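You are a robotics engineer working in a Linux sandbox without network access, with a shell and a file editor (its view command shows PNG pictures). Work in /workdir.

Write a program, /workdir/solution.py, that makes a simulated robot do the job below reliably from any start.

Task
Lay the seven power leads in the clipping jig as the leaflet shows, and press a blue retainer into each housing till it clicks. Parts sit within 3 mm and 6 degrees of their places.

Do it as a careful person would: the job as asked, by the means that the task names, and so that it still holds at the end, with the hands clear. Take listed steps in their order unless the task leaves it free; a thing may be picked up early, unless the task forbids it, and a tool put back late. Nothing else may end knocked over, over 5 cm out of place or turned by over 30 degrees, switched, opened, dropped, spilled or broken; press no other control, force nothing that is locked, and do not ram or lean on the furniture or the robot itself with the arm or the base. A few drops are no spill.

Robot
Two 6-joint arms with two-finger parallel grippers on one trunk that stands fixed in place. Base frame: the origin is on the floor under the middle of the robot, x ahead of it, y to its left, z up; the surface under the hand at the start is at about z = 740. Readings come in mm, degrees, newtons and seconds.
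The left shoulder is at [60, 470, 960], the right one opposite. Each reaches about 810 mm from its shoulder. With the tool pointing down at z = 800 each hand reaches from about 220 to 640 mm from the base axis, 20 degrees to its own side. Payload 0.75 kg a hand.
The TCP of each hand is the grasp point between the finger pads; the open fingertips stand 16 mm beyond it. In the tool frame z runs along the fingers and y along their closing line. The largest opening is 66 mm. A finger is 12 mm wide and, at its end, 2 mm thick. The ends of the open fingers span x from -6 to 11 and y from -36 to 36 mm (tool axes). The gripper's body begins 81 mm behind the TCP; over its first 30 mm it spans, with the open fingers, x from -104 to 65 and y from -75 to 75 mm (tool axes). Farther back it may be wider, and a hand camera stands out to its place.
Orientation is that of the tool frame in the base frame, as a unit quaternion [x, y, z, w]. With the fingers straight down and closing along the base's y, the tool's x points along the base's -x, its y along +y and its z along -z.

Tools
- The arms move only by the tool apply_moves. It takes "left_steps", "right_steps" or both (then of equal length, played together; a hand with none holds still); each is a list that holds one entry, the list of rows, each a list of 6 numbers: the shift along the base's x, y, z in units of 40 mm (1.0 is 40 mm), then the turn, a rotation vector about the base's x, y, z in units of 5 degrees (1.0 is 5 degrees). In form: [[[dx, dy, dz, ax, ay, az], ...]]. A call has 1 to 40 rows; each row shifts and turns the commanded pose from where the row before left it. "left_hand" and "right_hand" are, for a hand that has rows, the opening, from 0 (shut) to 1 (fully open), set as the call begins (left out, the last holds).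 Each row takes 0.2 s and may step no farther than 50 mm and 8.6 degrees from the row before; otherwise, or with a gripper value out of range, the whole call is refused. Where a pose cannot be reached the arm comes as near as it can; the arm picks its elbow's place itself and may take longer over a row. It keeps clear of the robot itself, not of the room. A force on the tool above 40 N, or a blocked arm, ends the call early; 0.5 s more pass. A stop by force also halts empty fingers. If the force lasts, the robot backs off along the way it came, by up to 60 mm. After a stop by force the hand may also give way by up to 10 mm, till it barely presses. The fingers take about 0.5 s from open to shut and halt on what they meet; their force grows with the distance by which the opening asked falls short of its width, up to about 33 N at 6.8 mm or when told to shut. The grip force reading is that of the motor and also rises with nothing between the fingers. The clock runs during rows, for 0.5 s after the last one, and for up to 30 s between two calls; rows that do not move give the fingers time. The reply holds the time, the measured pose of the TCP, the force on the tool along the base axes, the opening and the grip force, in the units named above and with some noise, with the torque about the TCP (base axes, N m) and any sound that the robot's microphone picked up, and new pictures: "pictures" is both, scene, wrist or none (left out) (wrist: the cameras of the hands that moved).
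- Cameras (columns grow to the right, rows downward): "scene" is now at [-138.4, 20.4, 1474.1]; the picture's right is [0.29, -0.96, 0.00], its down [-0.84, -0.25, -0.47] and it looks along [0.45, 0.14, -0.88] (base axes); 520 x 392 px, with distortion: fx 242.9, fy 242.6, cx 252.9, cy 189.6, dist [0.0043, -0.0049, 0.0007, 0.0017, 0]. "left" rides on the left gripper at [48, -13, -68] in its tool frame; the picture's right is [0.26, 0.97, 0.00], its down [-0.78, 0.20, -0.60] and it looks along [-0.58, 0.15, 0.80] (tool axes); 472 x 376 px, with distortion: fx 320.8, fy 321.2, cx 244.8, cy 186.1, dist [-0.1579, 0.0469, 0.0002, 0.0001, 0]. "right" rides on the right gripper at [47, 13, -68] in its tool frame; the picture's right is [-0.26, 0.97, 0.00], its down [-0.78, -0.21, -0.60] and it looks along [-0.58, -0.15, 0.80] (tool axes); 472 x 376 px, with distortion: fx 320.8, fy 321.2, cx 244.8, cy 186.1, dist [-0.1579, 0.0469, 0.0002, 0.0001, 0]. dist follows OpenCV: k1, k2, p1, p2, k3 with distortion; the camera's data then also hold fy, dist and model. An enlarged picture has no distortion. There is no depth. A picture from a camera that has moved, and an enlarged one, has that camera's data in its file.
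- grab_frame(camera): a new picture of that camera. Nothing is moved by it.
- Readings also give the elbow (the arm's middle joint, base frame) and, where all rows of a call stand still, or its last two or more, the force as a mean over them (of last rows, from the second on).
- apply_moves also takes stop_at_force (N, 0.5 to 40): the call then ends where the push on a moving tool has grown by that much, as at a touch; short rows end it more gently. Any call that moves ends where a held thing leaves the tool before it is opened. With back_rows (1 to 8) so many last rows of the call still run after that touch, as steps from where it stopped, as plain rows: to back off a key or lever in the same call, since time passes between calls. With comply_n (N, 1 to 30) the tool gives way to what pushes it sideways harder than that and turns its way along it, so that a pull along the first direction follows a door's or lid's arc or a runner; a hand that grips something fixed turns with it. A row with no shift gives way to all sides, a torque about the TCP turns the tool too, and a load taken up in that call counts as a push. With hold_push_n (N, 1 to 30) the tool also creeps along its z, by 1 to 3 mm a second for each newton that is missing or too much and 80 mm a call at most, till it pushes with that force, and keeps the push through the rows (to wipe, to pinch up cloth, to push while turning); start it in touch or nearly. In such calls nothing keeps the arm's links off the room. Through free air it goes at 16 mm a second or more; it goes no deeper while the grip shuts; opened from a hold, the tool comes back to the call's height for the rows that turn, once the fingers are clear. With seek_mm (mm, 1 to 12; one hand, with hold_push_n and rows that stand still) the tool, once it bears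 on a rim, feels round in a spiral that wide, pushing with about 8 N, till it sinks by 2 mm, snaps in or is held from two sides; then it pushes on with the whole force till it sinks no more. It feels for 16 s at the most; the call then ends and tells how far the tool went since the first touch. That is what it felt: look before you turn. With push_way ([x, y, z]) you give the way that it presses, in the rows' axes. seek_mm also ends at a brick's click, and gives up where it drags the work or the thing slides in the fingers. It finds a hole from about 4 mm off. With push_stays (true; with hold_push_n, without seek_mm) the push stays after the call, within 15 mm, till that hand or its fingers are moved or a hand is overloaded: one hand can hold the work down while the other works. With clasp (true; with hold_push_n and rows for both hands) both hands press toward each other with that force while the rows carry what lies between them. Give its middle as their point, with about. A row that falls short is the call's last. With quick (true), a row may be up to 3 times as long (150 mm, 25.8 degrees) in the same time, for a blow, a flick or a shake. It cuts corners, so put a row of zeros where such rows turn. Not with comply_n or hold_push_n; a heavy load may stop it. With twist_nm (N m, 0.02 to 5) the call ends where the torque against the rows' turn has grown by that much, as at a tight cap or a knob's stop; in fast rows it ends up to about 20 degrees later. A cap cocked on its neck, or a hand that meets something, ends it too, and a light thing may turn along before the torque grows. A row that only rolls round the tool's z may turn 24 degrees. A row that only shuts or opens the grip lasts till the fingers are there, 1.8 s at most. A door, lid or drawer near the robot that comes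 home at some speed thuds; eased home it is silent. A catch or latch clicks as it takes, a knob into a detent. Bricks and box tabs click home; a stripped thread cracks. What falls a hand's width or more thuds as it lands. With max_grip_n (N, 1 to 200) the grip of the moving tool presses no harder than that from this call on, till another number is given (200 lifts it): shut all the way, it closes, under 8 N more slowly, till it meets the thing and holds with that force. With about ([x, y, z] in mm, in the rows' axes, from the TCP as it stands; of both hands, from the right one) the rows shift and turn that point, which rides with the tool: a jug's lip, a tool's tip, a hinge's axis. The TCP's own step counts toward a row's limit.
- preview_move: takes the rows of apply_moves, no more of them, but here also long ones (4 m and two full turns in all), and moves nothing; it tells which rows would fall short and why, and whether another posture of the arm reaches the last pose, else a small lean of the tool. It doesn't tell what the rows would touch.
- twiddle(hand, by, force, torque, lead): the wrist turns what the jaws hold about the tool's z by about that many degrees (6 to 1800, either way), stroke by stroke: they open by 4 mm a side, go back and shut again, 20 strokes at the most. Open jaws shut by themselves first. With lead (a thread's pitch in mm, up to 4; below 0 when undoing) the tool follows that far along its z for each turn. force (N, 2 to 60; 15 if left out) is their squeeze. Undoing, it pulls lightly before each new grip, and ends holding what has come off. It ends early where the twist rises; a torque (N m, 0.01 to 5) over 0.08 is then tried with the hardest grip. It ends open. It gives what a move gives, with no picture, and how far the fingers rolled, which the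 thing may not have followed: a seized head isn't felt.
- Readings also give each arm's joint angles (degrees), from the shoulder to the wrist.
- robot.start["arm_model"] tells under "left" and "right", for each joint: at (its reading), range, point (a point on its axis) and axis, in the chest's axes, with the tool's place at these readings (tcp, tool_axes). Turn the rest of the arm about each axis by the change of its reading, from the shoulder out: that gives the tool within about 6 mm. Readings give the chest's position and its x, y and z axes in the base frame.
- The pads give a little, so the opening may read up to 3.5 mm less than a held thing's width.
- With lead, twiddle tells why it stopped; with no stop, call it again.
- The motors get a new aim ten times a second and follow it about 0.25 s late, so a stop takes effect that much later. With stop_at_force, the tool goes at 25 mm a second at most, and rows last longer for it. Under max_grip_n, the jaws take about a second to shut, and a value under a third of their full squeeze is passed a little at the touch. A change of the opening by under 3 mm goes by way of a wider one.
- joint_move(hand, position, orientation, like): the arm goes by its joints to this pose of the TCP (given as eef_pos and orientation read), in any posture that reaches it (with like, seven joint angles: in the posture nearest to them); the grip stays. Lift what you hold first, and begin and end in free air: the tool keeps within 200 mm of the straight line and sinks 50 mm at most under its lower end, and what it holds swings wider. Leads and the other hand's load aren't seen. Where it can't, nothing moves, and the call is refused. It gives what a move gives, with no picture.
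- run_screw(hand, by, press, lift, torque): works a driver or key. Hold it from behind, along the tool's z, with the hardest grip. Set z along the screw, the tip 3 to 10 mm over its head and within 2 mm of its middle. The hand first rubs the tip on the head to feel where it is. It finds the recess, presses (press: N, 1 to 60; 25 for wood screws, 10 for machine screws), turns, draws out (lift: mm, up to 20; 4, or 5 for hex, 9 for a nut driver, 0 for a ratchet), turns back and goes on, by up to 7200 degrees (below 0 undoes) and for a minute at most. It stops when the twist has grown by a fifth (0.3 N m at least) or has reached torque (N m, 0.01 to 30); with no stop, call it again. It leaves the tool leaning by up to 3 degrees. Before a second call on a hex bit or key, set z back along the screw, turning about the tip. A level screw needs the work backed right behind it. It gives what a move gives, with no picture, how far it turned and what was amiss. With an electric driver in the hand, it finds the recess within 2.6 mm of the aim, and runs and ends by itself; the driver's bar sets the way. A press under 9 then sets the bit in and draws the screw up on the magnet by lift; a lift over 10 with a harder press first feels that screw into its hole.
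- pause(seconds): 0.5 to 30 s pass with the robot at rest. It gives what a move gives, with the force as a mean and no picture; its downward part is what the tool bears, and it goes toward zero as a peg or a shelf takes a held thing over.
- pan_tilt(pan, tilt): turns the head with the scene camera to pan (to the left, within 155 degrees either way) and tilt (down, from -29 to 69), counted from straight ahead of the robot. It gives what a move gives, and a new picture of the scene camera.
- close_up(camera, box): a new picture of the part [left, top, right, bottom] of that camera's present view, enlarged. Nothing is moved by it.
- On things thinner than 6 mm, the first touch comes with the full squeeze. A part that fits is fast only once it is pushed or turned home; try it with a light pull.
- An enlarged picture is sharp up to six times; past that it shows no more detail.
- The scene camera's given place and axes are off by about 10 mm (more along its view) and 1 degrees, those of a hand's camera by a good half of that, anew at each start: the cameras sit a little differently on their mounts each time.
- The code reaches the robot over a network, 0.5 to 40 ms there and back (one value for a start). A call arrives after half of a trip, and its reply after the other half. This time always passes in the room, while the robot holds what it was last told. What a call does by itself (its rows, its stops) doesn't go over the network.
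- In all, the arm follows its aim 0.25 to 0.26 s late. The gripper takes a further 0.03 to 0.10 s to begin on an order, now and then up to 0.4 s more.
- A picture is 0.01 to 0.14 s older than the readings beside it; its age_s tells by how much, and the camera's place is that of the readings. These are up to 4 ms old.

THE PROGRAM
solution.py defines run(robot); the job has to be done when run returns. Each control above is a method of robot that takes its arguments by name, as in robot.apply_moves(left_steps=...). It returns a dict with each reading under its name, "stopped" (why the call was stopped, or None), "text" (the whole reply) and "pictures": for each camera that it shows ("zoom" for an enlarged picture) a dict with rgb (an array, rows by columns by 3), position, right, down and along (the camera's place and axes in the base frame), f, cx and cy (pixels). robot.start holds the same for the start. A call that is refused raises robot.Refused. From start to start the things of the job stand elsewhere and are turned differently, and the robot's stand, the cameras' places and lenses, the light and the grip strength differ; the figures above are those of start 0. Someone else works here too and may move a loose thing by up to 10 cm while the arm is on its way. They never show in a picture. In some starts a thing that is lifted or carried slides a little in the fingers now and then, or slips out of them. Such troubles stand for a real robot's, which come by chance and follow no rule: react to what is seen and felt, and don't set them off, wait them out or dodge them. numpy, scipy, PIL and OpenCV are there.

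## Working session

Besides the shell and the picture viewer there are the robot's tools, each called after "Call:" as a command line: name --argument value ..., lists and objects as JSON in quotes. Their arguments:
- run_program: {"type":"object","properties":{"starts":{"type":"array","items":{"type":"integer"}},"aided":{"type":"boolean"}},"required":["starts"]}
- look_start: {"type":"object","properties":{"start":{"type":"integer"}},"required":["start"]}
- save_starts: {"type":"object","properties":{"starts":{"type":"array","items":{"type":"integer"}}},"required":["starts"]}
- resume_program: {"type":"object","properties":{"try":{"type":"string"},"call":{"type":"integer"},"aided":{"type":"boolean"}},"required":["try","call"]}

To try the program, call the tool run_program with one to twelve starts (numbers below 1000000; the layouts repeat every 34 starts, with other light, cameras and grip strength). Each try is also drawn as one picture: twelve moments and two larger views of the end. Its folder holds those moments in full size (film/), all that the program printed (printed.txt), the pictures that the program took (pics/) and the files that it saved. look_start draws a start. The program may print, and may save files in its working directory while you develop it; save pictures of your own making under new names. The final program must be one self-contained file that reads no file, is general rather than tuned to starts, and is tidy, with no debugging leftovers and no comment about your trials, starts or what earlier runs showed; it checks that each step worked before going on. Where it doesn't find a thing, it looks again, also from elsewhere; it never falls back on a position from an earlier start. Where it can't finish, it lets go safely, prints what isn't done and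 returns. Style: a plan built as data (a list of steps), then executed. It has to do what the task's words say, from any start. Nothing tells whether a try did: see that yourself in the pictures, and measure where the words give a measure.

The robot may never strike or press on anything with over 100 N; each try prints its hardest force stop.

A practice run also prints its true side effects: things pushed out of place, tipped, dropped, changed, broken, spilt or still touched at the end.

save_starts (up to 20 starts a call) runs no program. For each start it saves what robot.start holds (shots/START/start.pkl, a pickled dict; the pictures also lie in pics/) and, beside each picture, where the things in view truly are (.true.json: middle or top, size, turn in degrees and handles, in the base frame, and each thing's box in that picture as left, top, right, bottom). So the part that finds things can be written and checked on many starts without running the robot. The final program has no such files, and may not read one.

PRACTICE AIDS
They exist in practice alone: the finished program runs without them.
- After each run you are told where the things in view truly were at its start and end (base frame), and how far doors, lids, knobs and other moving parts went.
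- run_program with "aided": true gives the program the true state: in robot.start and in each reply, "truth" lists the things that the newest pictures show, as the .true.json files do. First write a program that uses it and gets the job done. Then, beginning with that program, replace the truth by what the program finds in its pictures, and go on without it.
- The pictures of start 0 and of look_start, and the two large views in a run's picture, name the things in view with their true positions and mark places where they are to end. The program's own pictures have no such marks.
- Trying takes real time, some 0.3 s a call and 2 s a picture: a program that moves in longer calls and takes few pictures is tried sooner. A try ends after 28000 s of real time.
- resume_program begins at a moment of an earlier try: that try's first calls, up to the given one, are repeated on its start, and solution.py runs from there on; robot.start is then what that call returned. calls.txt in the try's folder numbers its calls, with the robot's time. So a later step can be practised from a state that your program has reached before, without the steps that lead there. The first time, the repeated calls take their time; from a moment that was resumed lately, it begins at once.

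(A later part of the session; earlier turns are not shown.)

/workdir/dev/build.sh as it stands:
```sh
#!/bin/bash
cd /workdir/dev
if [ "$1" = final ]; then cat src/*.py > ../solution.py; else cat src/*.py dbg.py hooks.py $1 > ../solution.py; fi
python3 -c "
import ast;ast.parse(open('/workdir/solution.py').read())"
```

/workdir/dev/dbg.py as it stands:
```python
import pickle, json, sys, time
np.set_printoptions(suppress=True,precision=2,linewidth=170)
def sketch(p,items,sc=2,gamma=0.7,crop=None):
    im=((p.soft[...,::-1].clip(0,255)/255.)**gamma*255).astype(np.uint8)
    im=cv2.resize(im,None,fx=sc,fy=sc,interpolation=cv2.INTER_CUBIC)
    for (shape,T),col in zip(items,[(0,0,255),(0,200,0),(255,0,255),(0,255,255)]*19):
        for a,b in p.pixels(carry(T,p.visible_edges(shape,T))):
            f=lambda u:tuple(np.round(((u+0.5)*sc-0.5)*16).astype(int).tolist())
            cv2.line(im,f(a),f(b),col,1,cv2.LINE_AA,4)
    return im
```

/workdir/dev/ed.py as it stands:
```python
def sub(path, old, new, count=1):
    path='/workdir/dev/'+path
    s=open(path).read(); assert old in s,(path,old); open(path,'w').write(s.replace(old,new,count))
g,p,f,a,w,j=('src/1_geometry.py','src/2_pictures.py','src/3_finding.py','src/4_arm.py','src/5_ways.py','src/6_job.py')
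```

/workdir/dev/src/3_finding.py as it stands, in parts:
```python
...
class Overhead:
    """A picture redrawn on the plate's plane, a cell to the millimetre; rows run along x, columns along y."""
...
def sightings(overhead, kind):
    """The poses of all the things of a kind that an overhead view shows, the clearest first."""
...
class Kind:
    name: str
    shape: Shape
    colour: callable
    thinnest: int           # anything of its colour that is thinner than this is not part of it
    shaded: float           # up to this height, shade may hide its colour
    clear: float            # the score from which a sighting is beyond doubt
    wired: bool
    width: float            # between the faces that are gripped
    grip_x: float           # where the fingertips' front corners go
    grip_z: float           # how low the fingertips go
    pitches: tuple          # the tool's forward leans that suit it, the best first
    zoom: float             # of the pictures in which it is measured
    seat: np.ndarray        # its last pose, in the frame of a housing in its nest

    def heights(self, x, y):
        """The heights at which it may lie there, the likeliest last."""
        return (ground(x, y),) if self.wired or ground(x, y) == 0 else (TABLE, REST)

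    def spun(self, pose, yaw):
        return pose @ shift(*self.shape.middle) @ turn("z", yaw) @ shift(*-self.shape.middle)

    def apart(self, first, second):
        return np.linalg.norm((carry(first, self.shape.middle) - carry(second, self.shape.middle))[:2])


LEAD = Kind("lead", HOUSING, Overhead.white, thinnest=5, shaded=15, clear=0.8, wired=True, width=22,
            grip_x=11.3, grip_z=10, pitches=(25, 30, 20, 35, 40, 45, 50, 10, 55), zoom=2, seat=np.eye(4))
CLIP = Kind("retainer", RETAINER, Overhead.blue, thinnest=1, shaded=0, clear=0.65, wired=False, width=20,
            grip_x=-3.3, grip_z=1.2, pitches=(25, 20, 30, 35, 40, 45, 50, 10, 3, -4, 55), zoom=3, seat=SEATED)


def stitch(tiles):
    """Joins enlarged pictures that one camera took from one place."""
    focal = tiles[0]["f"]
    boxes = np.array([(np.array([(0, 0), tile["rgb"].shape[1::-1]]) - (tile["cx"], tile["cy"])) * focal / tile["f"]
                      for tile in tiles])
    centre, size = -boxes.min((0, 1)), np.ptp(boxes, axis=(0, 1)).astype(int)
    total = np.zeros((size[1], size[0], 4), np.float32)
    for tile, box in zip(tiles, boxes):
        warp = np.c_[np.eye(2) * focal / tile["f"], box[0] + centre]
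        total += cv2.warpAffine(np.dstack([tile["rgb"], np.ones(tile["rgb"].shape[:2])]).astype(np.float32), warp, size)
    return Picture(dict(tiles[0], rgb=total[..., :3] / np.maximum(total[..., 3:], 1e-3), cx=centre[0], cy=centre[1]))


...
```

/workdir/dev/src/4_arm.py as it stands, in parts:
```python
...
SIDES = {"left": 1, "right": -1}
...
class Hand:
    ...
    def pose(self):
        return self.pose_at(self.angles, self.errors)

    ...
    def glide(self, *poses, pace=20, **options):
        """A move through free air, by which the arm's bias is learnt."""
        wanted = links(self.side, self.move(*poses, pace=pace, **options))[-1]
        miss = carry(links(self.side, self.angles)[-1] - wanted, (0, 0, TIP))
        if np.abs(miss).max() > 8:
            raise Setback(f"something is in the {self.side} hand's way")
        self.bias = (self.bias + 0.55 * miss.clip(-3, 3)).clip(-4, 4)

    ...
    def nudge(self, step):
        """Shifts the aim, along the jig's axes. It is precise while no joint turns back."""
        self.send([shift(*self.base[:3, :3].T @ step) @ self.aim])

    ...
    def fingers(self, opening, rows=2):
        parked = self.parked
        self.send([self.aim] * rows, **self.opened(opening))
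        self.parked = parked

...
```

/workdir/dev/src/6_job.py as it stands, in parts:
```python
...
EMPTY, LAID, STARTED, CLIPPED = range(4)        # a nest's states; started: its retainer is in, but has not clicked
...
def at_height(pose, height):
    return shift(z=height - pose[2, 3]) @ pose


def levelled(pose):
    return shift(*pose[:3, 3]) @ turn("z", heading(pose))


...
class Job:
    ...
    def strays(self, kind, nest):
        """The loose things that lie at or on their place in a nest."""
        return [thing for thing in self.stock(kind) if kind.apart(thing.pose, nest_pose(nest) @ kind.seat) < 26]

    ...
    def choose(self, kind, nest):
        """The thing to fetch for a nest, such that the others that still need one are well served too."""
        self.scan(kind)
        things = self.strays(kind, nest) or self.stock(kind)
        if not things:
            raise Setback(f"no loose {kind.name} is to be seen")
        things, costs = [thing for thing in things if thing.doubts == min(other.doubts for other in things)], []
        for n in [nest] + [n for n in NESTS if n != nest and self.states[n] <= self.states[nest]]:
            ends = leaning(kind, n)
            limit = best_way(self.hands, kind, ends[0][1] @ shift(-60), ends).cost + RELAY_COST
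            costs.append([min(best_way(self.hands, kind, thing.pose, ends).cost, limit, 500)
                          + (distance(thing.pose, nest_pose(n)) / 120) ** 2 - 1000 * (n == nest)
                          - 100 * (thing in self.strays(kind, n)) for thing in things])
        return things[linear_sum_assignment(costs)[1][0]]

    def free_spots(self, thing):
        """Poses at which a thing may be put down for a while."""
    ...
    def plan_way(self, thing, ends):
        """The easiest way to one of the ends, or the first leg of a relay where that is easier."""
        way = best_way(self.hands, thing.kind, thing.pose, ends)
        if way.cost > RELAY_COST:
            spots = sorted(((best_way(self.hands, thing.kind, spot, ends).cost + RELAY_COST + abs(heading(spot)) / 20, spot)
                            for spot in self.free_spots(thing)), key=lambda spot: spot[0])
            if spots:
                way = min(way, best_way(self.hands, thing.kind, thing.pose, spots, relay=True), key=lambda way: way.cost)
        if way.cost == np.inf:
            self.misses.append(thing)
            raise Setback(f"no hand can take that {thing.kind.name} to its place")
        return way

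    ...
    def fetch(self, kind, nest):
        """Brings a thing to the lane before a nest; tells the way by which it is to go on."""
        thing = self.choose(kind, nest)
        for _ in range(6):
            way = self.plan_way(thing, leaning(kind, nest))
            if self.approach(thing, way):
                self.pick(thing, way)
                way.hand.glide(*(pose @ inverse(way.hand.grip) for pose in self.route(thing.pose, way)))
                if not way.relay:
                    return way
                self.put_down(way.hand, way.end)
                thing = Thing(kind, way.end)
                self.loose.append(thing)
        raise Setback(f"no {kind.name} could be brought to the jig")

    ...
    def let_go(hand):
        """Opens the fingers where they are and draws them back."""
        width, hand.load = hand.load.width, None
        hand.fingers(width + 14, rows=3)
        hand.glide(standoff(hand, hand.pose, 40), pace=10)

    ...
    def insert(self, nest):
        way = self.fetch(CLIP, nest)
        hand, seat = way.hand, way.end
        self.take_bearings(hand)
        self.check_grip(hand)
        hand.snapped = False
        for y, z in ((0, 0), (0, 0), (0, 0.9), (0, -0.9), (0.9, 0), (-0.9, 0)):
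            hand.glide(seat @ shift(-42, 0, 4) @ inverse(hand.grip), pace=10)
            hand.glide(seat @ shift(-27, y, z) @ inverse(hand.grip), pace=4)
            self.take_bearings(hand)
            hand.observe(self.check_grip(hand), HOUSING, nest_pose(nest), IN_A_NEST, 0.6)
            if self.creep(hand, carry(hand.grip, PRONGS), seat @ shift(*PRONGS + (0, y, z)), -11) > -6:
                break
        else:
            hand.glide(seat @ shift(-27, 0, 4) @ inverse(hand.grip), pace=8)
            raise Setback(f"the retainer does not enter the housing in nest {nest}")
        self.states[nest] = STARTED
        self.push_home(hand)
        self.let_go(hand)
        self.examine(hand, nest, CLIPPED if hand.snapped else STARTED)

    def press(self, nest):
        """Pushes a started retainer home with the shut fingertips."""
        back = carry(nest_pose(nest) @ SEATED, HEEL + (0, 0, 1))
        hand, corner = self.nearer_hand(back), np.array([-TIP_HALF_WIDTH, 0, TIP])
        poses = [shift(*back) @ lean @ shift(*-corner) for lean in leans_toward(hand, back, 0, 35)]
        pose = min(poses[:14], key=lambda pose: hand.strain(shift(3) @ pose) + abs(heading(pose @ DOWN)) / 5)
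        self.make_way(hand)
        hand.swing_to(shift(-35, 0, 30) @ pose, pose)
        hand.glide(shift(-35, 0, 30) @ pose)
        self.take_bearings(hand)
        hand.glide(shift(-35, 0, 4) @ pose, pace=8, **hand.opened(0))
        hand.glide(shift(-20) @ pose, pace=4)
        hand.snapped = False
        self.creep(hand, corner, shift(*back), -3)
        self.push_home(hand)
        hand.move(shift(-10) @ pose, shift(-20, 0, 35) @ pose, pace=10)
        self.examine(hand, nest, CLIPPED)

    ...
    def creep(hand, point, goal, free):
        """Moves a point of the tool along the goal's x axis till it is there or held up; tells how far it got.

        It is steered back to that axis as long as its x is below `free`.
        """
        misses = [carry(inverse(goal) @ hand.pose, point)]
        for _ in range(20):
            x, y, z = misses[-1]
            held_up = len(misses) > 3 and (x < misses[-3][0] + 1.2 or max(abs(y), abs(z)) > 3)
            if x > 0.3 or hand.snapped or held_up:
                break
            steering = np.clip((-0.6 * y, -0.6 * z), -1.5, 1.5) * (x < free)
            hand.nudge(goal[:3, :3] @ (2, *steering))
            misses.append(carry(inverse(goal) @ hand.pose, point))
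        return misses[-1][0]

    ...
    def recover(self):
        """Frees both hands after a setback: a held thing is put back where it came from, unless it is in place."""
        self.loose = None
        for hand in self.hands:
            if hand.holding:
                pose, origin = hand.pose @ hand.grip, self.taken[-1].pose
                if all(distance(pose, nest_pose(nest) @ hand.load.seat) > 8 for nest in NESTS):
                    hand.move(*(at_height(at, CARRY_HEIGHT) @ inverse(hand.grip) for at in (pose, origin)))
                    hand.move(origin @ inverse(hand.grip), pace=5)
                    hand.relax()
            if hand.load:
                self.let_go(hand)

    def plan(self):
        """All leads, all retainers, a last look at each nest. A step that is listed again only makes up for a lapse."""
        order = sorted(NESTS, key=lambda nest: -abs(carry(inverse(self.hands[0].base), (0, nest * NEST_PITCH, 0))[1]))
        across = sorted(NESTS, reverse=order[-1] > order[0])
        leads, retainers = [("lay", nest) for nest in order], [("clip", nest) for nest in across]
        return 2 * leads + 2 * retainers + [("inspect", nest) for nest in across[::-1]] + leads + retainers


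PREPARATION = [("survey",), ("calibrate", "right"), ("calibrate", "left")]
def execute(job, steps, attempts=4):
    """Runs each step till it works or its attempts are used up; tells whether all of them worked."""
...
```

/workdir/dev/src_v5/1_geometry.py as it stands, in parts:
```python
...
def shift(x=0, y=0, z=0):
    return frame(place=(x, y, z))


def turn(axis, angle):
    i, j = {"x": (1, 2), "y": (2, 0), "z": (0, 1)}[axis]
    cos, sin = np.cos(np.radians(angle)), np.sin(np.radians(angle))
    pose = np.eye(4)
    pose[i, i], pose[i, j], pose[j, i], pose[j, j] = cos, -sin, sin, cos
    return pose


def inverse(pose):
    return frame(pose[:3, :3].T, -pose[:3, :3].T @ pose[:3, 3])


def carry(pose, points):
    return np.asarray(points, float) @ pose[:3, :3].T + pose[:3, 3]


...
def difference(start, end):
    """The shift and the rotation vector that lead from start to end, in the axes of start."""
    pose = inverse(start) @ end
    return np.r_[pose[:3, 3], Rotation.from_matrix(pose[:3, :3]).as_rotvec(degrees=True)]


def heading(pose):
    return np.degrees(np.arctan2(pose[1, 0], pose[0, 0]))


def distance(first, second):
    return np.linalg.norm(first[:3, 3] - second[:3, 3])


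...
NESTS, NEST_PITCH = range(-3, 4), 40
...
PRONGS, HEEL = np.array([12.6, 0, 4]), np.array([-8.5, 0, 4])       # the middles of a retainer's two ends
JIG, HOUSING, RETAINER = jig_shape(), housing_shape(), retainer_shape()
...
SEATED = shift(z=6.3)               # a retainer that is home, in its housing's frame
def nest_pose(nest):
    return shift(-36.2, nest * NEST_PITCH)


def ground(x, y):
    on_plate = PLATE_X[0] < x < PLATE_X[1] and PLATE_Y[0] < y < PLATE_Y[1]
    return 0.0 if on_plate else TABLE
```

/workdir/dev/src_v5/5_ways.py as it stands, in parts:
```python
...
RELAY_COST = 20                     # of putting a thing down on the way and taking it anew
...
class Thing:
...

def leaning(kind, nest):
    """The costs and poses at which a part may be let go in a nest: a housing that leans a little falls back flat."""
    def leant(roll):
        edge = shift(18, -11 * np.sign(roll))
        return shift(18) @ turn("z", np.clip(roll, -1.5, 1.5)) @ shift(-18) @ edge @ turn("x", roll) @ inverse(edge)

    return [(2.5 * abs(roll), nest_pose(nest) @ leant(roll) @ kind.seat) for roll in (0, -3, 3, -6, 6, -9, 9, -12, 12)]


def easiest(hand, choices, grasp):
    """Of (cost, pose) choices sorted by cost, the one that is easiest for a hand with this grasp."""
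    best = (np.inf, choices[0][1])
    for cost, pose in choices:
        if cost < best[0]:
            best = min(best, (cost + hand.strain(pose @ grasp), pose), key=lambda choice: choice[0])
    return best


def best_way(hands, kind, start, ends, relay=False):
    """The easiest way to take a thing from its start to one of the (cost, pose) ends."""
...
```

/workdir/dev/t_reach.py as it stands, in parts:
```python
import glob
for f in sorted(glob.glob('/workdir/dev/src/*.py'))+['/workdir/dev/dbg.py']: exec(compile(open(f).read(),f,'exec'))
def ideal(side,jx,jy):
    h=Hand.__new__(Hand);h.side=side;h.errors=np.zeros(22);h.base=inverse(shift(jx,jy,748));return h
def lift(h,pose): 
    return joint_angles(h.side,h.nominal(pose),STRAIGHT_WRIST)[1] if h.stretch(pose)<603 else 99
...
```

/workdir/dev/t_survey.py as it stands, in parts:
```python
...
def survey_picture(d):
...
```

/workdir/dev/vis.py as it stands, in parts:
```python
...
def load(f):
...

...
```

```bash
cd /workdir/dev; python3 - <<'E'
from ed import *
s=open('/workdir/dev/'+w).read()
old=s[s.index('def leaning'):s.index('def easiest')]
sub(w,old,'''def leaning(kind, place):
    """The costs and poses at which a part may be let go for a place. Leaning toward an arm gives that arm reach."""
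    return [(2.5 * roll + 2 * yaw, place @ shift(*kind.pivot + (0, 0, rise)) @ turn("z", side * yaw)
             @ turn("x", side * roll) @ shift(*-kind.pivot)) for roll, yaw, rise in kind.leans for side in (-1, 1)]


''')
sub(f,'''    zoom: float ''','''    leans: tuple            # the (roll, yaw, rise) with which it still finds its place, the best first
    pivot: np.ndarray       # the point about which it leans
    zoom: float ''')
s=open('/workdir/dev/'+f).read()
old=s[s.index('LEAD = Kind'):s.index('def stitch')]
sub(f,old,'''LEAD = Kind("lead", HOUSING, Overhead.white, thinnest=5, shaded=15, clear=0.8, wired=True, width=22,
            grip_x=11.3, grip_z=10, pitches=(25, 30, 20, 35, 40, 45, 50, 10),
            leans=tuple((roll, min(roll / 3, 3), 0.18 * roll) for roll in range(0, 28, 3)),
            pivot=np.array([7, 0, 2.5]), zoom=2, seat=np.eye(4))
CLIP = Kind("retainer", RETAINER, Overhead.blue, thinnest=1, shaded=0, clear=0.65, wired=False, width=20,
            grip_x=-3.3, grip_z=1.2, pitches=(25, 20, 30, 35, 40, 45, 50, 10, 3, -4, 55),
            leans=((0, 0, 0), (2, 2, 0), (3, 4, 0), (3, 6, 0), (6, 6, 0.2), (6, 9, 0.2), (9, 9, 0.4), (9, 12, 0.4)),
            pivot=PRONGS, zoom=3, seat=SEATED)


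''')
sub(f,'''    def spun(self''','''    def place(self, nest):
        return nest_pose(nest) @ self.seat

    def spun(self''')
sub(j,'kind.apart(thing.pose, nest_pose(nest) @ kind.seat)','kind.apart(thing.pose, kind.place(nest))')
sub(j,'nest_pose(nest) @ hand.load.seat','hand.load.place(nest)')
sub(j,'ends = leaning(kind, n)','ends = leaning(kind, kind.place(n))')
sub(j,'self.plan_way(thing, leaning(kind, nest))','self.plan_way(thing, leaning(kind, kind.place(nest)))')
sub(j,'''            spots = sorted(((best_way(self.hands, thing.kind, spot, ends).cost + RELAY_COST + abs(heading(spot)) / 20, spot)
                            for spot in self.free_spots(thing)), key=lambda spot: spot[0])
            if spots:
                way = min(way, best_way(self.hands, thing.kind, thing.pose, spots, relay=True), key=lambda way: way.cost)
''','''            stops = []
            for spot in self.free_spots(thing):
                onward = best_way(self.hands, thing.kind, spot, ends).cost + RELAY_COST + abs(heading(spot)) / 20
                stops += [(onward + cost, pose) for cost, pose in (leaning(LEAD, spot) if thing.kind is LEAD else [(0, spot)])]
            if stops:
                stops.sort(key=lambda stop: stop[0])
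                way = min(way, best_way(self.hands, thing.kind, thing.pose, stops, relay=True), key=lambda way: way.cost)
''')
sub(j,'thing = Thing(kind, way.end)','thing = Thing(kind, at_height(levelled(way.end), ground(*way.end[:2, 3])))')
sub(j,'''        width, hand.load = hand.load.width, None
        hand.fingers(width + 14, rows=3)
''','''        width, hand.load = hand.load.width, None
        hand.fingers(width + 14 - 15 * abs(hand.pose[2, 1]), rows=3)       # a leaning finger opens toward the rails
''')
sub(j,'''            hand.glide(seat @ shift(-42, 0, 4) @ inverse(hand.grip), pace=10)
            hand.glide(seat @ shift(-27, y, z) @ inverse(hand.grip), pace=4)
''','''            hand.glide(shift(-42, 0, 4) @ seat @ inverse(hand.grip), pace=10)
            hand.glide(shift(-27, y, z) @ seat @ inverse(hand.grip), pace=4)
''')
sub(j,'seat @ shift(*PRONGS + (0, y, z)), -11) > -6','carry(seat, PRONGS) + (0, y, z), -11) > -7')
sub(j,'hand.glide(seat @ shift(-27, 0, 4) @ inverse(hand.grip), pace=8)','hand.glide(shift(-27, 0, 4) @ seat @ inverse(hand.grip), pace=8)')
sub(j,'self.creep(hand, corner, shift(*back), -3)','self.creep(hand, corner, back, -3)')
sub(j,'''along the goal's x axis till it is there or held up; tells how far it got.

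        It is steered back to that axis as long as its x is below `free`.
        """
        misses = [carry(inverse(goal) @ hand.pose, point)]''','''along x till it is at the goal or held up; tells by how much it is past it.

        It is steered back to its line as long as that is below `free`.
        """
        misses = [carry(hand.pose, point) - goal]''')
sub(j,'''            hand.nudge(goal[:3, :3] @ (2, *steering))
            misses.append(carry(inverse(goal) @ hand.pose, point))''','''            hand.nudge((2, *steering))
            misses.append(carry(hand.pose, point) - goal)''')
E
cat > t_plan.py <<'E'
"""ideal run of the planner on the recorded layouts: t_plan.py [dx [jig y]] starts..."""
import sys,glob,os,time
exec(open('/workdir/dev/t_reach.py').read().split("if __name__")[0])
import t_survey
def layout(s):
    d=sorted(glob.glob('/workdir/runs/02[012]_start%d'%s))[-1];p,jig=t_survey.survey_picture(d)
    t=json.load(open(f'/workdir/shots/{s}/pics/000_scene.true.json'));t=t if isinstance(t,list) else t['things']
    o=Overhead(p,(-380,270),(-450,450));out=[]
    for kind in(LEAD,CLIP): out+=[(kind,T) for sc,T in sightings(o,kind) if sc>kind.clear-0.05][:7]
    L=np.array([x['centre'][:2] for x in t if x['name']=='power lead'])
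    jig=L.mean(0)-np.mean([carry(T,(6.5,0,0))[:2] for k,T in out if k is LEAD],0)
    return jig,out
def trial(jig,things,verbose=False):
    job=Job.__new__(Job);job.hands=[ideal(s,*jig) for s in SIDES];job.states=dict.fromkeys(NESTS,EMPTY)
    job.loose=[Thing(k,T) for k,T in things];job.taken=[];job.misses=[];job.scan=lambda k:None;out=[];t0=time.process_time()
    for action,nest in job.plan():
        if action=='inspect' or job.states[nest]!={'lay':EMPTY,'clip':LAID}[action]: continue
        kind=LEAD if action=='lay' else CLIP;word=''
        try:
            thing=job.choose(kind,nest)
            for _ in range(4):
                way=job.plan_way(thing,leaning(kind,kind.place(nest)));d=difference(levelled(way.end),way.end)[3]
                word+=way.hand.side[0].upper()+('s%d'%heading(way.skew) if abs(heading(way.skew))>1 else '')+('(%.0f,%.0f)'%(abs(d),abs(heading(way.end))) if abs(d)>1 else '')+('!%d'%way.cost if way.cost>40 else '')
                job.loose.remove(thing);job.taken.append(thing)
                if not way.relay: job.states[nest]=LAID if kind is LEAD else CLIPPED;break
                thing=Thing(kind,at_height(levelled(way.end),ground(*way.end[:2,3])));job.loose.append(thing);word+='>'
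        except Setback as e: word+='XXX'
        out.append('%d:%s'%(nest,word))
    return ' '.join(out)+'  %.0fs'%(time.process_time()-t0)
if __name__=='__main__':
    for a in sys.argv[1:]:
        s,*pos=a.split(',');jig,things=layout(int(s))
        if pos: jig=np.array(pos,float)
        print(s,jig.round(),trial(jig,things),flush=True)
E
python3 t_plan.py 8 0 10 8,657,0 8,670,0 8,670,140 & python3 t_plan.py 1 2 3 4 5 6 7 9 11 12 13 14 15 16 17 18 19 > /tmp/o2; wait; cat /tmp/o2
```

```text
8 [656.  45.] 3:L 2:L 1:L -3:R 0:R(3,1)!100>Ls-15(6,2)!65 -2:R(9,3) -1:R(27,3)!88 -3:R -2:R(3,4) -1:L(9,9)!55 0:L(2,2) 1:L 2:L 3:L  11s
0 [606. 146.] 3:L 2:L 1:L 0:Ls-7 -1:R(3,1)!41>L -2:Rs7(3,1)!58>L -3:R(3,1)!48>L -3:L -2:L -1:L 0:L 1:L 2:L 3:L  8s
10 [606.  45.] 3:L 2:L 1:L -3:R 0:R>L -2:R -1:R(9,3) -3:R -2:R -1:L(2,2) 0:L 1:L 2:L 3:L  9s
8 [657.   0.] -3:R 3:L -2:R 2:L -1:R(6,2) 1:L(6,2) 0:R(24,3)!82 3:L 2:L 1:L(2,2) 0:L(9,12)!60 -1:R(2,2) -2:R -3:R  14s
8 [670.   0.] -3:R 3:L -2:R 2:L -1:R(12,3)!50 1:L(12,3)!49 0:R(27,3)!106 3:L 2:L 1:L(3,6) 0:L(9,12)!84 -1:R(3,6) -2:R -3:R  14s
8 [670. 140.] 3:L 2:L 1:Rs16(18,3)!174>Ls-8 0:XXX -1:R(18,3)!106>Ls-8 -2:R(18,3)!129>Ls-8(6,2)!48 -3:L(21,3)!74 0:XXX -3:L(6,9)!53 -2:L(2,2) -1:L 1:L 2:L 3:L 0:XXX  14s
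1 [506.  95.] 3:L 2:L 1:L 0:R>L -1:R>L -3:R -2:R -3:R -2:L -1:L 0:L 1:L 2:L 3:L  7s
2 [556. 145.] 3:L 2:L 1:L 0:L -1:R>L -2:R>L -3:R>L -3:L -2:L -1:L 0:L 1:L 2:L 3:L  7s
3 [506. 145.] 3:L 2:L 1:L 0:L -1:L -2:R>L -3:R -3:L -2:L -1:L 0:L 1:L 2:L 3:L  8s
4 [556. 145.] 3:L 2:L 1:L 0:R>L -1:Rs8!58>L -2:L -3:R(3,1) -3:L -2:L -1:L 0:L 1:L 2:L 3:L  8s
5 [556. 145.] 3:L 2:L 1:L 0:L -1:R>L -2:R>L -3:R(3,1) -3:L -2:L -1:L 0:L 1:L 2:L 3:L  8s
6 [556.  45.] 3:L 2:L 1:L -3:R 0:R>L -2:R -1:R -3:R -2:R -1:L 0:L 1:L 2:L 3:L  8s
7 [556.  -5.] -3:R 3:L -2:R 2:L -1:R 1:L 0:R 3:L 2:L 1:L 0:R -1:R -2:R -3:R  8s
9 [506. 145.] 3:L 2:L 1:L 0:R>L -1:R>L -2:R>L -3:R -3:L -2:L -1:L 0:L 1:L 2:L 3:L  9s
11 [556. 195.] 3:L 2:L 1:L 0:L -1:Rs15!73>L -2:R(3,3)>L -3:R>L -3:L -2:L -1:L 0:L 1:L 2:L 3:L  8s
12 [556.  -4.] -3:R 3:L -2:R 2:L -1:R 1:L 0:R 3:L 2:L 1:L 0:R -1:R -2:R -3:R  8s
13 [506.  45.] 3:L 2:L 1:L -3:R 0:R(3,1) -2:R -1:R -3:R -2:R -1:R>R 0:L 1:L 2:L 3:L  8s
14 [505. 145.] 3:L 2:L 1:L 0:R>L -1:R>L -2:R>L -3:R -3:L -2:L -1:L 0:L 1:L 2:L 3:L  10s
15 [556.  96.] 3:L 2:L 1:L 0:R>L -1:R>L -3:R -2:R -3:L(2,2) -2:L -1:L 0:L 1:L 2:L 3:L  8s
16 [506.  45.] 3:L 2:L 1:L -3:R 0:R(3,1) -2:R -1:R -3:R -2:R -1:L 0:L 1:L 2:L 3:L  7s
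17 [507.  -5.] -3:R 3:L -2:R 2:L -1:R 1:L 0:R 3:L 2:L 1:L 0:R -1:R -2:R -3:R  7s
18 [506.  45.] 3:L 2:L 1:L -3:R 0:R(3,1) -2:R -1:R -3:R -2:R -1:L>L 0:L 1:L 2:L 3:L  9s
19 [506.  45.] 3:L 2:L 1:L -3:R 0:R(3,1) -2:R -1:R -3:R -2:R -1:L 0:L 1:L 2:L 3:L  8s
```

```bash
cd /workdir; for f in runs/02[012]_*/printed.txt; do awk -v F=$f '/approach/{on=($0!~/skew 0 /); if(on){print F, substr($0,1,110); n=0}} on&&/fit#/{l[++n]=$0} on&&/put_down|examined/{ for(i=1;i<=n;i++) if(l[i]~/hou|ret/) c=c; on=0} on&&/held/&&!h{h=1} on&&h==1&&/fit#/{print "     ",$0; h=2} /approach/{h=0}' $f; done | head -60
cat > dev/x_lean.py <<'E'
FORCED={-1:((24,3),(3,15)),0:((28,3),(3,12)),-2:((20,3),(8,9)),1:((20,1.5),(12,9)),-3:((20,5),(3,9)),2:((24,1.5),(8,6)),3:((16,3),(3,6))}
_leaning=leaning
def leaning(kind,place):
    nest=round(place[1,3]/40)
    if distance(place,kind.place(nest))>0.1: return _leaning(kind,place)
    roll,yaw=FORCED[nest][kind is CLIP];rise=0.18*roll if kind is LEAD else max(0,roll-4)*0.08
    return [(0, place @ shift(*kind.pivot + (0, 0, rise)) @ turn("z", side * yaw) @ turn("x", side * roll) @ shift(*-kind.pivot)) for side in (-1, 1)]
LEAD.pitches=(50,45);CLIP.pitches=(50,45)
def _run(robot):
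    job=Job(robot)
    execute(job,PREPARATION)
    plan=job.plan()
    execute(job,plan[:7]+plan[14:21],attempts=2)
    execute(job, [("make_way", None)])
E
dev/build.sh x_lean.py
```

```text
runs/020_start0/printed.txt  127.2 approach left lead [ -68. -184.   -8.    0.    0.   -6.] cost 26.5 grasp [  0. -50.   0.] skew -8 end [
       142.1    fit#55 call 124 hou sup 0.77/93 d [ 0.61  0.11  0.48 -1.21  0.46 -1.63] chi 1.4
runs/020_start0/printed.txt  213.3 approach right lead [  52. -296.   -8.    0.    0.  -17.] cost 57.2 grasp [  0. -50.   0.] skew 8 end [
       229.3    fit#87 call 194 hou sup 0.95/75 d [ 1.12 -0.32  0.66 -0.16  0.68  0.68] chi 1.1
runs/021_start4/printed.txt  164.7 approach right lead [  84. -217.   -8.    0.    0.   -6.] cost 50.8 grasp [  0. -50.   0.] skew 8 end [
runs/021_start4/printed.txt  175.4 approach right lead [  84. -217.   -8.    0.    0.   -6.] cost 50.8 grasp [  0. -50.   0.] skew 8 end [
runs/021_start4/printed.txt  186.0 approach right lead [  84. -217.   -8.    0.    0.   -6.] cost 50.8 grasp [  0. -50.   0.] skew 8 end [
runs/022_start4/printed.txt  184.6 approach right lead [  84. -217.   -8.    0.    0.   -4.] cost 48.3 grasp [  0. -50.   0.] skew 8 end [
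       201.1    fit#83 call 171 hou sup 0.94/89 d [ 1.13 -0.22  0.12 -0.59  0.03  0.9 ] chi 1.0
```

Call:
run_program --starts '[8,44,42]'

```text
start 8: the program ran to its end; ended at 706 s after 677 calls; force stops 0; side effects: none; picture: runs/023_start8/film.png
truly, at the start (base frame, mm): power lead middle [583.0, 232.0, 750.0], turned -94.0 degrees; power lead middle [697.0, 246.0, 750.0], turned -106.0 degrees; power lead middle [627.0, 325.0, 750.0], turned -96.0 degrees; power lead middle [634.0, -123.0, 750.0], turned -85.0 degrees; power lead middle [549.0, -217.0, 750.0], turned -86.0 degrees; power lead middle [716.0, -193.0, 750.0], turned -84.0 degrees; power lead middle [628.0, -245.0, 750.0], turned -91.0 degrees; power lead retainer middle [457.0, 179.0, 754.0], turned -92.0 degrees; power lead retainer middle [453.0, 140.0, 754.0], turned -97.0 degrees; power lead retainer middle [449.0, 100.0, 754.0], turned -93.0 degrees; power lead retainer middle [445.0, 61.0, 754.0], turned -96.0 degrees; power lead retainer middle [441.0, 20.0, 754.0], turned -93.0 degrees; power lead retainer middle [437.0, -19.0, 754.0], turned -94.0 degrees; power lead retainer middle [433.0, -58.0, 754.0], turned -102.0 degrees; retainer rest middle [445.0, 61.0, 745.0], turned -96.0 degrees; pink test lead middle [448.0, 432.0, 743.0]
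truly, at the end (base frame, mm): power lead middle [626.0, 86.0, 762.0], turned -99.0 degrees; power lead middle [626.0, 165.0, 758.0], turned -89.0 degrees; power lead middle [626.0, 125.0, 758.0], turned -90.0 degrees; power lead middle [626.0, 45.0, 759.0], turned -92.0 degrees; power lead middle [626.0, 5.0, 759.0], turned -87.0 degrees; power lead middle [627.0, -35.0, 758.0], turned -89.0 degrees; power lead middle [626.0, -77.0, 761.0], turned -86.0 degrees; power lead retainer middle [457.0, 179.0, 754.0], turned -92.0 degrees; power lead retainer middle [621.0, 125.0, 759.0], turned -90.0 degrees; power lead retainer middle [617.0, 87.0, 761.0], turned -103.0 degrees; power lead retainer middle [621.0, 45.0, 759.0], turned -92.0 degrees; power lead retainer middle [433.0, -58.0, 754.0], turned -102.0 degrees; orange test lead middle [448.0, 511.0, 743.0]; pink test lead middle [448.0, 432.0, 743.0]; green test lead middle [448.0, 590.0, 743.0]; orange lead small plug middle [501.0, 493.0, 746.0], turned -90.0 degrees
 0.7
 702.0 examined 2 3 
 702.0 clip 3 call 675
 704.4   mv l tip [-73.1  71.6  79.2] err [-1.1 -0.1 -0.8] b [0.3 0.3 0. ] F [ 6. -6. -6.] w 52.9
 706.4 left errors [-9.63 -2.74 -0.07 -0.02  0.    0.19 -0.19  0.1  -0.14 -1.19  1.09 -0.06 -0.04  0.11 -0.09  0.    3.67 -0.44 -0.85  0.05 -0.04 -0.  ]
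 706.4 right errors [-12.73  -9.96   0.69  -0.03  -0.01  -0.27  -0.39   0.    -0.06   1.61   1.22  -2.01   0.03   0.01  -0.04   0.03   2.84   0.27  -0.17   0.02   0.34  -0.1 ]
============================================================================================================================================================================================================================================================================================================================================================================================================================================================================================================================================================================================================================================================================================================================================================================================================================================================================================================================================================================================================================================================================================================================================================================================================================================================================================================================================================================================================================================================================================================================================================================================================================================================================================================================================================================================================================================================================================================================================================================================================================================================
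 706.4 END [0, 3, 3, 3, 0, 3, 0] calls 677

start 44: the program ran to its end; ended at 543 s after 526 calls; force stops 0; side effects: none; picture: runs/023_start44/film.png
truly, at the start (base frame, mm): power lead middle [531.0, 236.0, 750.0], turned -81.0 degrees; power lead middle [630.0, 282.0, 750.0], turned -77.0 degrees; power lead middle [536.0, 349.0, 750.0], turned -100.0 degrees; power lead middle [606.0, -141.0, 750.0], turned -73.0 degrees; power lead middle [480.0, -210.0, 750.0], turned -65.0 degrees; power lead middle [634.0, -214.0, 750.0], turned -81.0 degrees; power lead middle [551.0, -276.0, 750.0], turned -89.0 degrees; power lead retainer middle [367.0, 208.0, 754.0], turned -84.0 degrees; power lead retainer middle [368.0, 169.0, 754.0], turned -89.0 degrees; power lead retainer middle [370.0, 129.0, 754.0], turned -85.0 degrees; power lead retainer middle [371.0, 89.0, 754.0], turned -88.0 degrees; power lead retainer middle [372.0, 49.0, 754.0], turned -85.0 degrees; power lead retainer middle [374.0, 9.0, 754.0], turned -86.0 degrees; power lead retainer middle [375.0, -30.0, 754.0], turned -94.0 degrees; retainer rest middle [370.0, 89.0, 745.0], turned -88.0 degrees
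truly, at the end (base frame, mm): power lead middle [577.0, 86.0, 758.0], turned -89.0 degrees; power lead middle [576.0, 125.0, 758.0], turned -90.0 degrees; power lead middle [576.0, 164.0, 761.0], turned -88.0 degrees; power lead middle [576.0, 48.0, 762.0], turned -90.0 degrees; power lead middle [575.0, 7.0, 762.0], turned -99.0 degrees; power lead middle [575.0, -37.0, 761.0], turned -84.0 degrees; power lead middle [576.0, -75.0, 758.0], turned -88.0 degrees; power lead retainer middle [367.0, 208.0, 754.0], turned -84.0 degrees; power lead retainer middle [571.0, 125.0, 759.0], turned -90.0 degrees; power lead retainer middle [371.0, 89.0, 754.0], turned -88.0 degrees; orange test lead middle [398.0, 511.0, 743.0]; pink test lead middle [398.0, 432.0, 743.0]; orange lead small plug middle [451.0, 493.0, 746.0], turned -90.0 degrees; green test lead middle [398.0, 591.0, 743.0]; pink lead small plug middle [451.0, 414.0, 746.0], turned -90.0 degrees; green lead small plug middle [451.0, 572.0, 746.0], turned -90.0 degrees

 538.4 clip 3 call 521
 540.8   mv l tip [-73.1  71.   78.6] err [-0.7  0.8 -1.4] b [-0.1  0.4  0.3] F [ 6. -6. -5.] w 52.8
 542.8 left errors [-16.26   8.58  -0.24  -0.    -0.02   0.23   0.2   -0.07   0.25  -1.07  -1.2   -0.42  -0.11   0.11  -0.08   0.05   3.26  -0.11  -0.74  -0.14   0.    -0.02]
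 542.8 right errors [-16.63   5.37  -0.21   0.02   0.    -0.05   0.99  -0.08   0.19  -2.01  -1.42  -2.04  -0.03   0.07   0.     0.18   3.25   1.73   0.33  -0.14  -0.14  -0.16]
============================================================================================================================================================================================================================================================================================================================================================================================================================================================================================================================================================================================================================================================================================================================================================================================================================================================================================================================================================================================================================================================================================================================================================================================================================================================================================================================================================================================================================================================================================================================================================================================================================================================================================================================================================================================================================================================================================================================================================================================================================================================
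 542.8 END [3, 0, 0, 0, 1, 3, 0] calls 523

start 42: the program ran to its end; ended at 717 s after 679 calls; force stops 0; side effects: none; picture: runs/023_start42/film.png
truly, at the start (base frame, mm): power lead middle [583.0, 232.0, 750.0], turned -94.0 degrees; power lead middle [697.0, 246.0, 750.0], turned -106.0 degrees; power lead middle [627.0, 325.0, 750.0], turned -96.0 degrees; power lead middle [634.0, -123.0, 750.0], turned -85.0 degrees; power lead middle [549.0, -217.0, 750.0], turned -86.0 degrees; power lead middle [716.0, -193.0, 750.0], turned -84.0 degrees; power lead middle [628.0, -245.0, 750.0], turned -91.0 degrees; power lead retainer middle [457.0, 179.0, 754.0], turned -92.0 degrees; power lead retainer middle [453.0, 140.0, 754.0], turned -97.0 degrees; power lead retainer middle [449.0, 100.0, 754.0], turned -93.0 degrees; power lead retainer middle [445.0, 61.0, 754.0], turned -96.0 degrees; power lead retainer middle [441.0, 20.0, 754.0], turned -93.0 degrees; power lead retainer middle [437.0, -19.0, 754.0], turned -94.0 degrees; power lead retainer middle [433.0, -58.0, 754.0], turned -102.0 degrees; retainer rest middle [445.0, 61.0, 745.0], turned -96.0 degrees; pink test lead middle [448.0, 432.0, 743.0]
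truly, at the end (base frame, mm): power lead middle [626.0, 85.0, 758.0], turned -91.0 degrees; power lead middle [626.0, 165.0, 758.0], turned -90.0 degrees; power lead middle [626.0, 125.0, 759.0], turned -89.0 degrees; power lead middle [624.0, 46.0, 762.0], turned -103.0 degrees; power lead middle [626.0, -35.0, 759.0], turned -87.0 degrees; power lead middle [625.0, 7.0, 762.0], turned -104.0 degrees; power lead middle [625.0, -77.0, 761.0], turned -81.0 degrees; power lead retainer middle [457.0, 180.0, 754.0], turned -92.0 degrees; power lead retainer middle [621.0, 125.0, 759.0], turned -89.0 degrees; power lead retainer middle [621.0, 85.0, 758.0], turned -91.0 degrees; power lead retainer middle [445.0, 61.0, 754.0], turned -96.0 degrees; power lead retainer middle [433.0, -57.0, 754.0], turned -102.0 degrees; orange test lead middle [448.0, 511.0, 743.0]; pink test lead middle [448.0, 432.0, 743.0]; green test lead middle [448.0, 590.0, 743.0]; orange lead small plug middle [501.0, 493.0, 746.0], turned -90.0 degrees
 3 
 712.5 clip 3 call 677
 714.9   mv l tip [-73.2  71.8  79.9] err [-0.6  1.1 -0.1] b [0.5 0.5 0.2] F [ 8. -8. -6.] w 52.9
 716.8 left errors [-20.67   4.62  -0.52  -0.05   0.01   0.32  -0.09   0.11  -0.26  -1.09   1.11  -0.6    0.04   0.07  -0.19   0.02   3.66  -0.09  -0.59  -0.03  -0.25  -0.01]
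 716.8 right errors [-16.3   -4.67   0.29   0.01   0.02  -0.44  -0.05   0.12   0.14   1.54   1.37  -2.27  -0.1    0.12  -0.28   0.07   3.28   1.63  -3.3   -0.74  -0.    -0.17]
============================================================================================================================================================================================================================================================================================================================================================================================================================================================================================================================================================================================================================================================================================================================================================================================================================================================================================================================================================================================================================================================================================================================================================================================================================================================================================================================================================================================================================================================================================================================================================================================================================================================================================================================================================================================================================================================================================================================================================================================================================================================
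 716.8 END [0, 3, 0, 0, 3, 3, 0] calls 679
```

```bash
cd /workdir; for s in 8 44 42; do echo "== $s"; grep -E 'approach|examined|heard|^[a-z]+: | press ' runs/023_start$s/printed.txt | cut -c1-175; done
```

```text
== 8
  35.3 approach left lead [ 34. 203.  -8.   0.   0. -17.] cost 6.2 grasp [  0. -45.   0.] skew 0 end [-36. 120.   3.  16.   0.   3.]  stretch 526 553 call 40
  65.9 examined 3 0 EXPECTED 1
lay: the lead does not sit in nest 3
  76.2 examined 3 0 
  76.2 approach left lead [-34. 118.   0.   0.   0.   0.] cost 0.0 grasp [  0. -50.   0.] skew 0 end [-36. 120.   3.  16.   0.   3.]  stretch 512 543 call 78
 103.5 examined 3 0 EXPECTED 1
lay: the lead does not sit in nest 3
 107.8 approach left lead [-36. 281.  -8.   0.   0.  -8.] cost 2.9 grasp [  0. -50.   0.] skew 0 end [-36.  79.   5. -24.   0.  -1.]  stretch 428 496 call 112
 137.0 examined 2 1 
 137.0 approach right lead [ -35. -291.   -8.    0.    0.    0.] cost 1.4 grasp [  0. -50.   0.] skew 0 end [ -36. -120.    4.   20.    1.    5.]  stretch 466 528 call 135
 169.6 examined -3 0 EXPECTED 1
lay: the lead does not sit in nest -3
 181.1 examined -3 0 
 181.1 approach right lead [ -34. -122.    0.    0.    0.   -2.] cost 2.0 grasp [  0. -50.   0.] skew 0 end [ -36. -120.    4.   20.    1.    5.]  stretch 570 526 call 174
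 210.6 examined -3 0 EXPECTED 1
lay: the lead does not sit in nest -3
 215.7 approach left lead [-79. 188.  -8.   0.   0.  -4.] cost 0.4 grasp [  0. -50.   0.] skew 0 end [-36.  39.   4. -20.   0.  -1.]  stretch 431 525 call 208
 244.0 examined 1 1 
 244.0 approach right lead [  52. -239.   -8.    0.    0.    6.] cost 0.5 grasp [  0. -50.   0.] skew 0 end [-36. -80.   4.  20.   1.   3.]  stretch 558 555 call 231
 277.4 examined -2 1 
 277.4 approach right lead [ -28. -168.   -8.    0.    0.    6.] cost 67.1 grasp [  0. -50.   0.] skew 0 end [-85. -40.   1.   6.   0.   2.] RELAY stretch 531 578 call 256
 301.8 approach left lead [-85. -40.   0.   0.   0.   2.] cost 22.4 grasp [  0. -50.   0.] skew -8 end [-36.  -1.   5. -28.   1.  -3.]  stretch 575 539 call 274
 334.5 examined 0 1 
 334.5 approach right lead [-112. -263.   -8.    0.    0.    4.] cost 12.9 grasp [  0. -50.   0.] skew 0 end [-36. -39.   5.  24.   1.   3.]  stretch 411 576 call 300
 367.5 examined -1 1 
 367.5 approach right retainer [-217.  -64.    2.    0.    0.   -4.] cost 0.0 grasp [  0. -50.   0.] skew 0 end [-36. -81.   7.   8.   1.   9.]  stretch 511 554 call 325
 405.5   !! heard snap
 410.3 examined -2 3 
 410.3 approach left retainer [-213.  -24.    2.    0.    0.   -4.] cost 5.1 grasp [  0. -50.   0.] skew 0 end [-36. -37.   6.  -3.   0. -15.]  stretch 491 575 call 370
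 418.5 approach right retainer [-211.   -9.    1.   -0.    0.   78.] cost 17.4 grasp [  0. -50.   0.] skew 0 end [-36. -43.   6.   3.   0.  15.]  stretch 490 580 call 376
 479.9 examined -1 2 
 479.9 press -1 call 435
 499.9   !! heard snap
 503.4 examined -1 3 
 503.4 approach left retainer [-209.   16.    2.    0.    0.   -6.] cost 0.0 grasp [  0. -50.   0.] skew 0 end [-36.   2.   6.  -3.   0. -12.]  stretch 453 551 call 457
 549.0 examined 0 2 
 549.0 press 0 call 503
 566.6   !! heard snap
 570.0 examined 0 3 
 570.0 approach left retainer [-206.   55.    2.    0.    0.   -4.] cost 0.6 grasp [  0. -50.   0.] skew 0 end [-36.  41.   7. -12.   1.  -9.]  stretch 426 518 call 525
 656.7 examined 1 0 EXPECTED 2
 662.1 approach left retainer [-202.   96.    2.    0.    0.   -5.] cost 0.0 grasp [  0. -50.   0.] skew 0 end [-36.  79.   7.   8.   0.   6.]  stretch 392 552 call 634
 696.5   !! heard snap
 702.0 examined 2 3 
== 44
  34.7 approach left lead [-75. 305.  -8.   0.   0. -11.] cost 0.0 grasp [  0. -50.   0.] skew 0 end [-36. 120.   3.  16.   0.   3.]  stretch 341 510 call 40
  64.4 examined 3 0 EXPECTED 1
lay: the lead does not sit in nest 3
  75.2 examined 3 0 
  75.2 approach left lead [-33. 119.   0.   0.   0.   0.] cost 0.0 grasp [  0. -50.   0.] skew 0 end [-36. 120.   3.  16.   0.   3.]  stretch 478 511 call 78
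 104.7 examined 3 0 EXPECTED 1
lay: the lead does not sit in nest 3
 109.0 approach left lead [ 18. 235.  -8.   0.   0.  13.] cost 0.0 grasp [  0. -50.   0.] skew 0 end [-36.  81.   5.  24.   0.   1.]  stretch 478 551 call 114
 143.6 examined 2 0 EXPECTED 1
lay: the lead does not sit in nest 2
 153.4 examined 2 0 
 153.4 approach left lead [-33.  79.   0.   0.   0.  -2.] cost 0.0 grasp [  0. -50.   0.] skew 0 end [-36.  81.   5.  24.   0.   1.]  stretch 500 551 call 156
 182.0 examined 2 1 
 182.0 approach left lead [-80. 190.  -8.   0.   0.   8.] cost 0.3 grasp [  0. -50.   0.] skew 0 end [-36.  39.   4. -20.   0.  -1.]  stretch 412 492 call 180
 215.0 examined 1 1 
 215.0 approach right lead [ -61. -321.   -8.    0.    0.    0.] cost 1.7 grasp [  0. -50.   0.] skew 0 end [ -36. -120.    4.   20.    1.    5.]  stretch 394 496 call 207
 247.8 examined -3 1 
 247.8 approach right lead [  -6. -189.   -8.    0.    0.   17.] cost 5.6 grasp [  0. -45.   0.] skew 0 end [-36.   1.   5.  28.   1.   3.]  stretch 501 573 call 233
 280.5 examined 0 0 EXPECTED 1
lay: the lead does not sit in nest 0
lay: it found no way there; nothing moved
 284.9 approach right lead [  21. -260.   -8.    0.    0.    9.] cost 2.1 grasp [  0. -50.   0.] skew 0 end [-36. -80.   4.  20.   1.   3.]  stretch 483 525 call 266
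 315.4 examined -2 1 
 315.4 approach right lead [-130. -258.   -8.    0.    0.   26.] cost 0.0 grasp [  0. -50.   0.] skew 0 end [-36. -39.   5.  24.   1.   3.]  stretch 346 547 call 289
 346.2 examined -1 1 
 346.2 approach right retainer [-229.  -75.    2.    0.    0.   -8.] cost 0.0 grasp [  0. -50.   0.] skew 0 end [ -36. -118.    6.   -3.    0.   -9.]  stretch 491 557 call 314
 389.1 examined -3 2 
 389.1 press -3 call 357
 405.2   !! heard snap
 408.6 examined -3 3 
 408.6 approach right retainer [-231.  -36.    2.    0.    0.    4.] cost 0.0 grasp [  0. -50.   0.] skew 0 end [-36. -81.   7.   8.   1.   9.]  stretch 494 525 call 378
 451.4 examined -2 0 EXPECTED 2
 455.7 approach left retainer [-232.    3.    2.    0.    0.    4.] cost 0.0 grasp [  0. -50.   0.] skew 0 end [-36. -37.   6.  -3.   0. -15.]  stretch 463 545 call 433
 497.1 examined -1 0 EXPECTED 2
clip: it found no way there; nothing moved
clip: it found no way there; nothing moved
 501.6 approach left retainer [-236.  124.    2.    0.    0.    4.] cost 0.0 grasp [  0. -50.   0.] skew 0 end [-36.  79.   7.   8.   0.   6.]  stretch 350 521 call 485
 532.6   !! heard snap
 538.4 examined 2 3 
== 42
  37.1 approach left lead [ 35. 203.  -8.   0.   0. -17.] cost 5.9 grasp [  0. -45.   0.] skew 0 end [-36. 120.   3.  16.   0.   3.]  stretch 527 554 call 40
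  70.7 examined 3 0 EXPECTED 1
lay: the lead does not sit in nest 3
  81.1 examined 3 0 
  81.1 approach left lead [-34. 118.   0.   0.   0.   0.] cost 0.0 grasp [  0. -50.   0.] skew 0 end [-36. 120.   3.  16.   0.   3.]  stretch 513 544 call 81
 107.3 examined 3 0 EXPECTED 1
lay: the lead does not sit in nest 3
 111.6 approach left lead [-36. 281.  -8.   0.   0.  -7.] cost 2.8 grasp [  0. -50.   0.] skew 0 end [-36.  79.   5. -24.   0.  -1.]  stretch 429 497 call 114
 150.5 examined 2 0 EXPECTED 1
lay: the lead does not sit in nest 2
 161.5 examined 2 0 
 161.5 approach left lead [-25.  80.   0.   0.   0.   2.] cost 2.0 grasp [  0. -50.   0.] skew 0 end [-36.  79.   5. -24.   0.  -1.]  stretch 547 497 call 160
 191.8 examined 2 1 
 191.8 approach left lead [-79. 188.  -8.   0.   0.  -4.] cost 0.4 grasp [  0. -50.   0.] skew 0 end [-36.  39.   4. -20.   0.  -1.]  stretch 431 525 call 185
 220.5 examined 1 1 
 220.5 approach right lead [ -35. -290.   -8.    0.    0.    0.] cost 1.2 grasp [  0. -50.   0.] skew 0 end [ -36. -120.    4.   20.    1.    5.]  stretch 466 527 call 209
 254.2 examined -3 0 EXPECTED 1
lay: the lead does not sit in nest -3
 265.8 examined -3 0 
 265.8 approach right lead [ -35. -122.    0.    0.    0.    0.] cost 0.9 grasp [  0. -50.   0.] skew 0 end [ -36. -120.    4.   20.    1.    5.]  stretch 566 527 call 248
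 297.1 examined -3 0 EXPECTED 1
lay: the lead does not sit in nest -3
 302.3 approach right lead [ -28. -169.   -8.    0.    0.    6.] cost 67.0 grasp [  0. -50.   0.] skew 0 end [-85. -60.   1.   3.   0.   1.] RELAY stretch 531 570 call 283
 328.5 approach left lead [-85. -60.   0.   0.   0.   1.] cost 37.6 grasp [  0. -50.   0.] skew -16 end [-36.  -1.   5. -28.   1.  -3.]  stretch 575 539 call 301
 362.9 examined 0 0 EXPECTED 1
lay: the lead does not sit in nest 0
 373.9 examined 0 0 
 373.9 approach left lead [-34.  -8.   0.   0.   0.   6.] cost 42.7 grasp [  0. -50.   0.] skew -16 end [-36.  -1.   5. -28.   1.  -3.]  stretch 578 539 call 340
lay: no hand can take that lead to its place
 391.2 approach right lead [-112. -263.   -8.    0.    0.    4.] cost 0.1 grasp [  0. -50.   0.] skew 0 end [-36. -80.   4.  20.   1.   3.]  stretch 412 555 call 354
 420.4 examined -2 1 
 420.4 approach right lead [  52. -238.   -8.    0.    0.    6.] cost 15.3 grasp [  0. -50.   0.] skew 0 end [-36. -39.   5.  24.   1.   3.]  stretch 560 577 call 378
 450.8 examined -1 1 
 450.8 approach right retainer [-221.  -65.    2.    0.    0.    0.] cost 0.0 grasp [  0. -50.   0.] skew 0 end [-36. -81.   7.   8.   1.   9.]  stretch 499 556 call 402
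 493.2 examined -2 2 
 493.2 press -2 call 447
 511.4   !! heard snap
 514.7 examined -2 3 
 514.7 approach left retainer [-213.  -25.    2.    0.    0.   -4.] cost 5.1 grasp [  0. -50.   0.] skew 0 end [-36. -37.   6.  -3.   0. -15.]  stretch 492 575 call 469
 558.9 examined -1 0 EXPECTED 2
 563.2 approach left retainer [-205.   55.    2.    0.    0.   -4.] cost 1.4 grasp [  0. -50.   0.] skew 0 end [-36.  41.   7. -12.   1.  -9.]  stretch 426 518 call 523
 612.1   !! left hand out of reach, approached as far as the arm can row 1 (row 1: the arm can't take that pose from this posture; short by 0.0 mm and 3.0 degrees)
clip: the left hand was stopped: left hand out of reach, approached as far as the arm can
 617.3 examined 1 2 
 617.3 press 1 call 580
 633.7   !! heard snap
 637.2 examined 1 3 
 641.8 approach left retainer [-201.   96.    2.    0.    0.   -6.] cost 0.0 grasp [  0. -50.   0.] skew 0 end [-36.  79.   7.   8.   0.   6.]  stretch 390 552 call 610
clip: the left hand's camera does not show the jig
 675.5 approach left retainer [-201.   96.    2.    0.    0.   -5.] cost 0.0 grasp [  0. -50.   0.] skew 0 end [-36.  79.   7.   8.   0.   6.]  stretch 393 552 call 640
 707.2   !! heard snap
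 712.5 examined 2 3 
```

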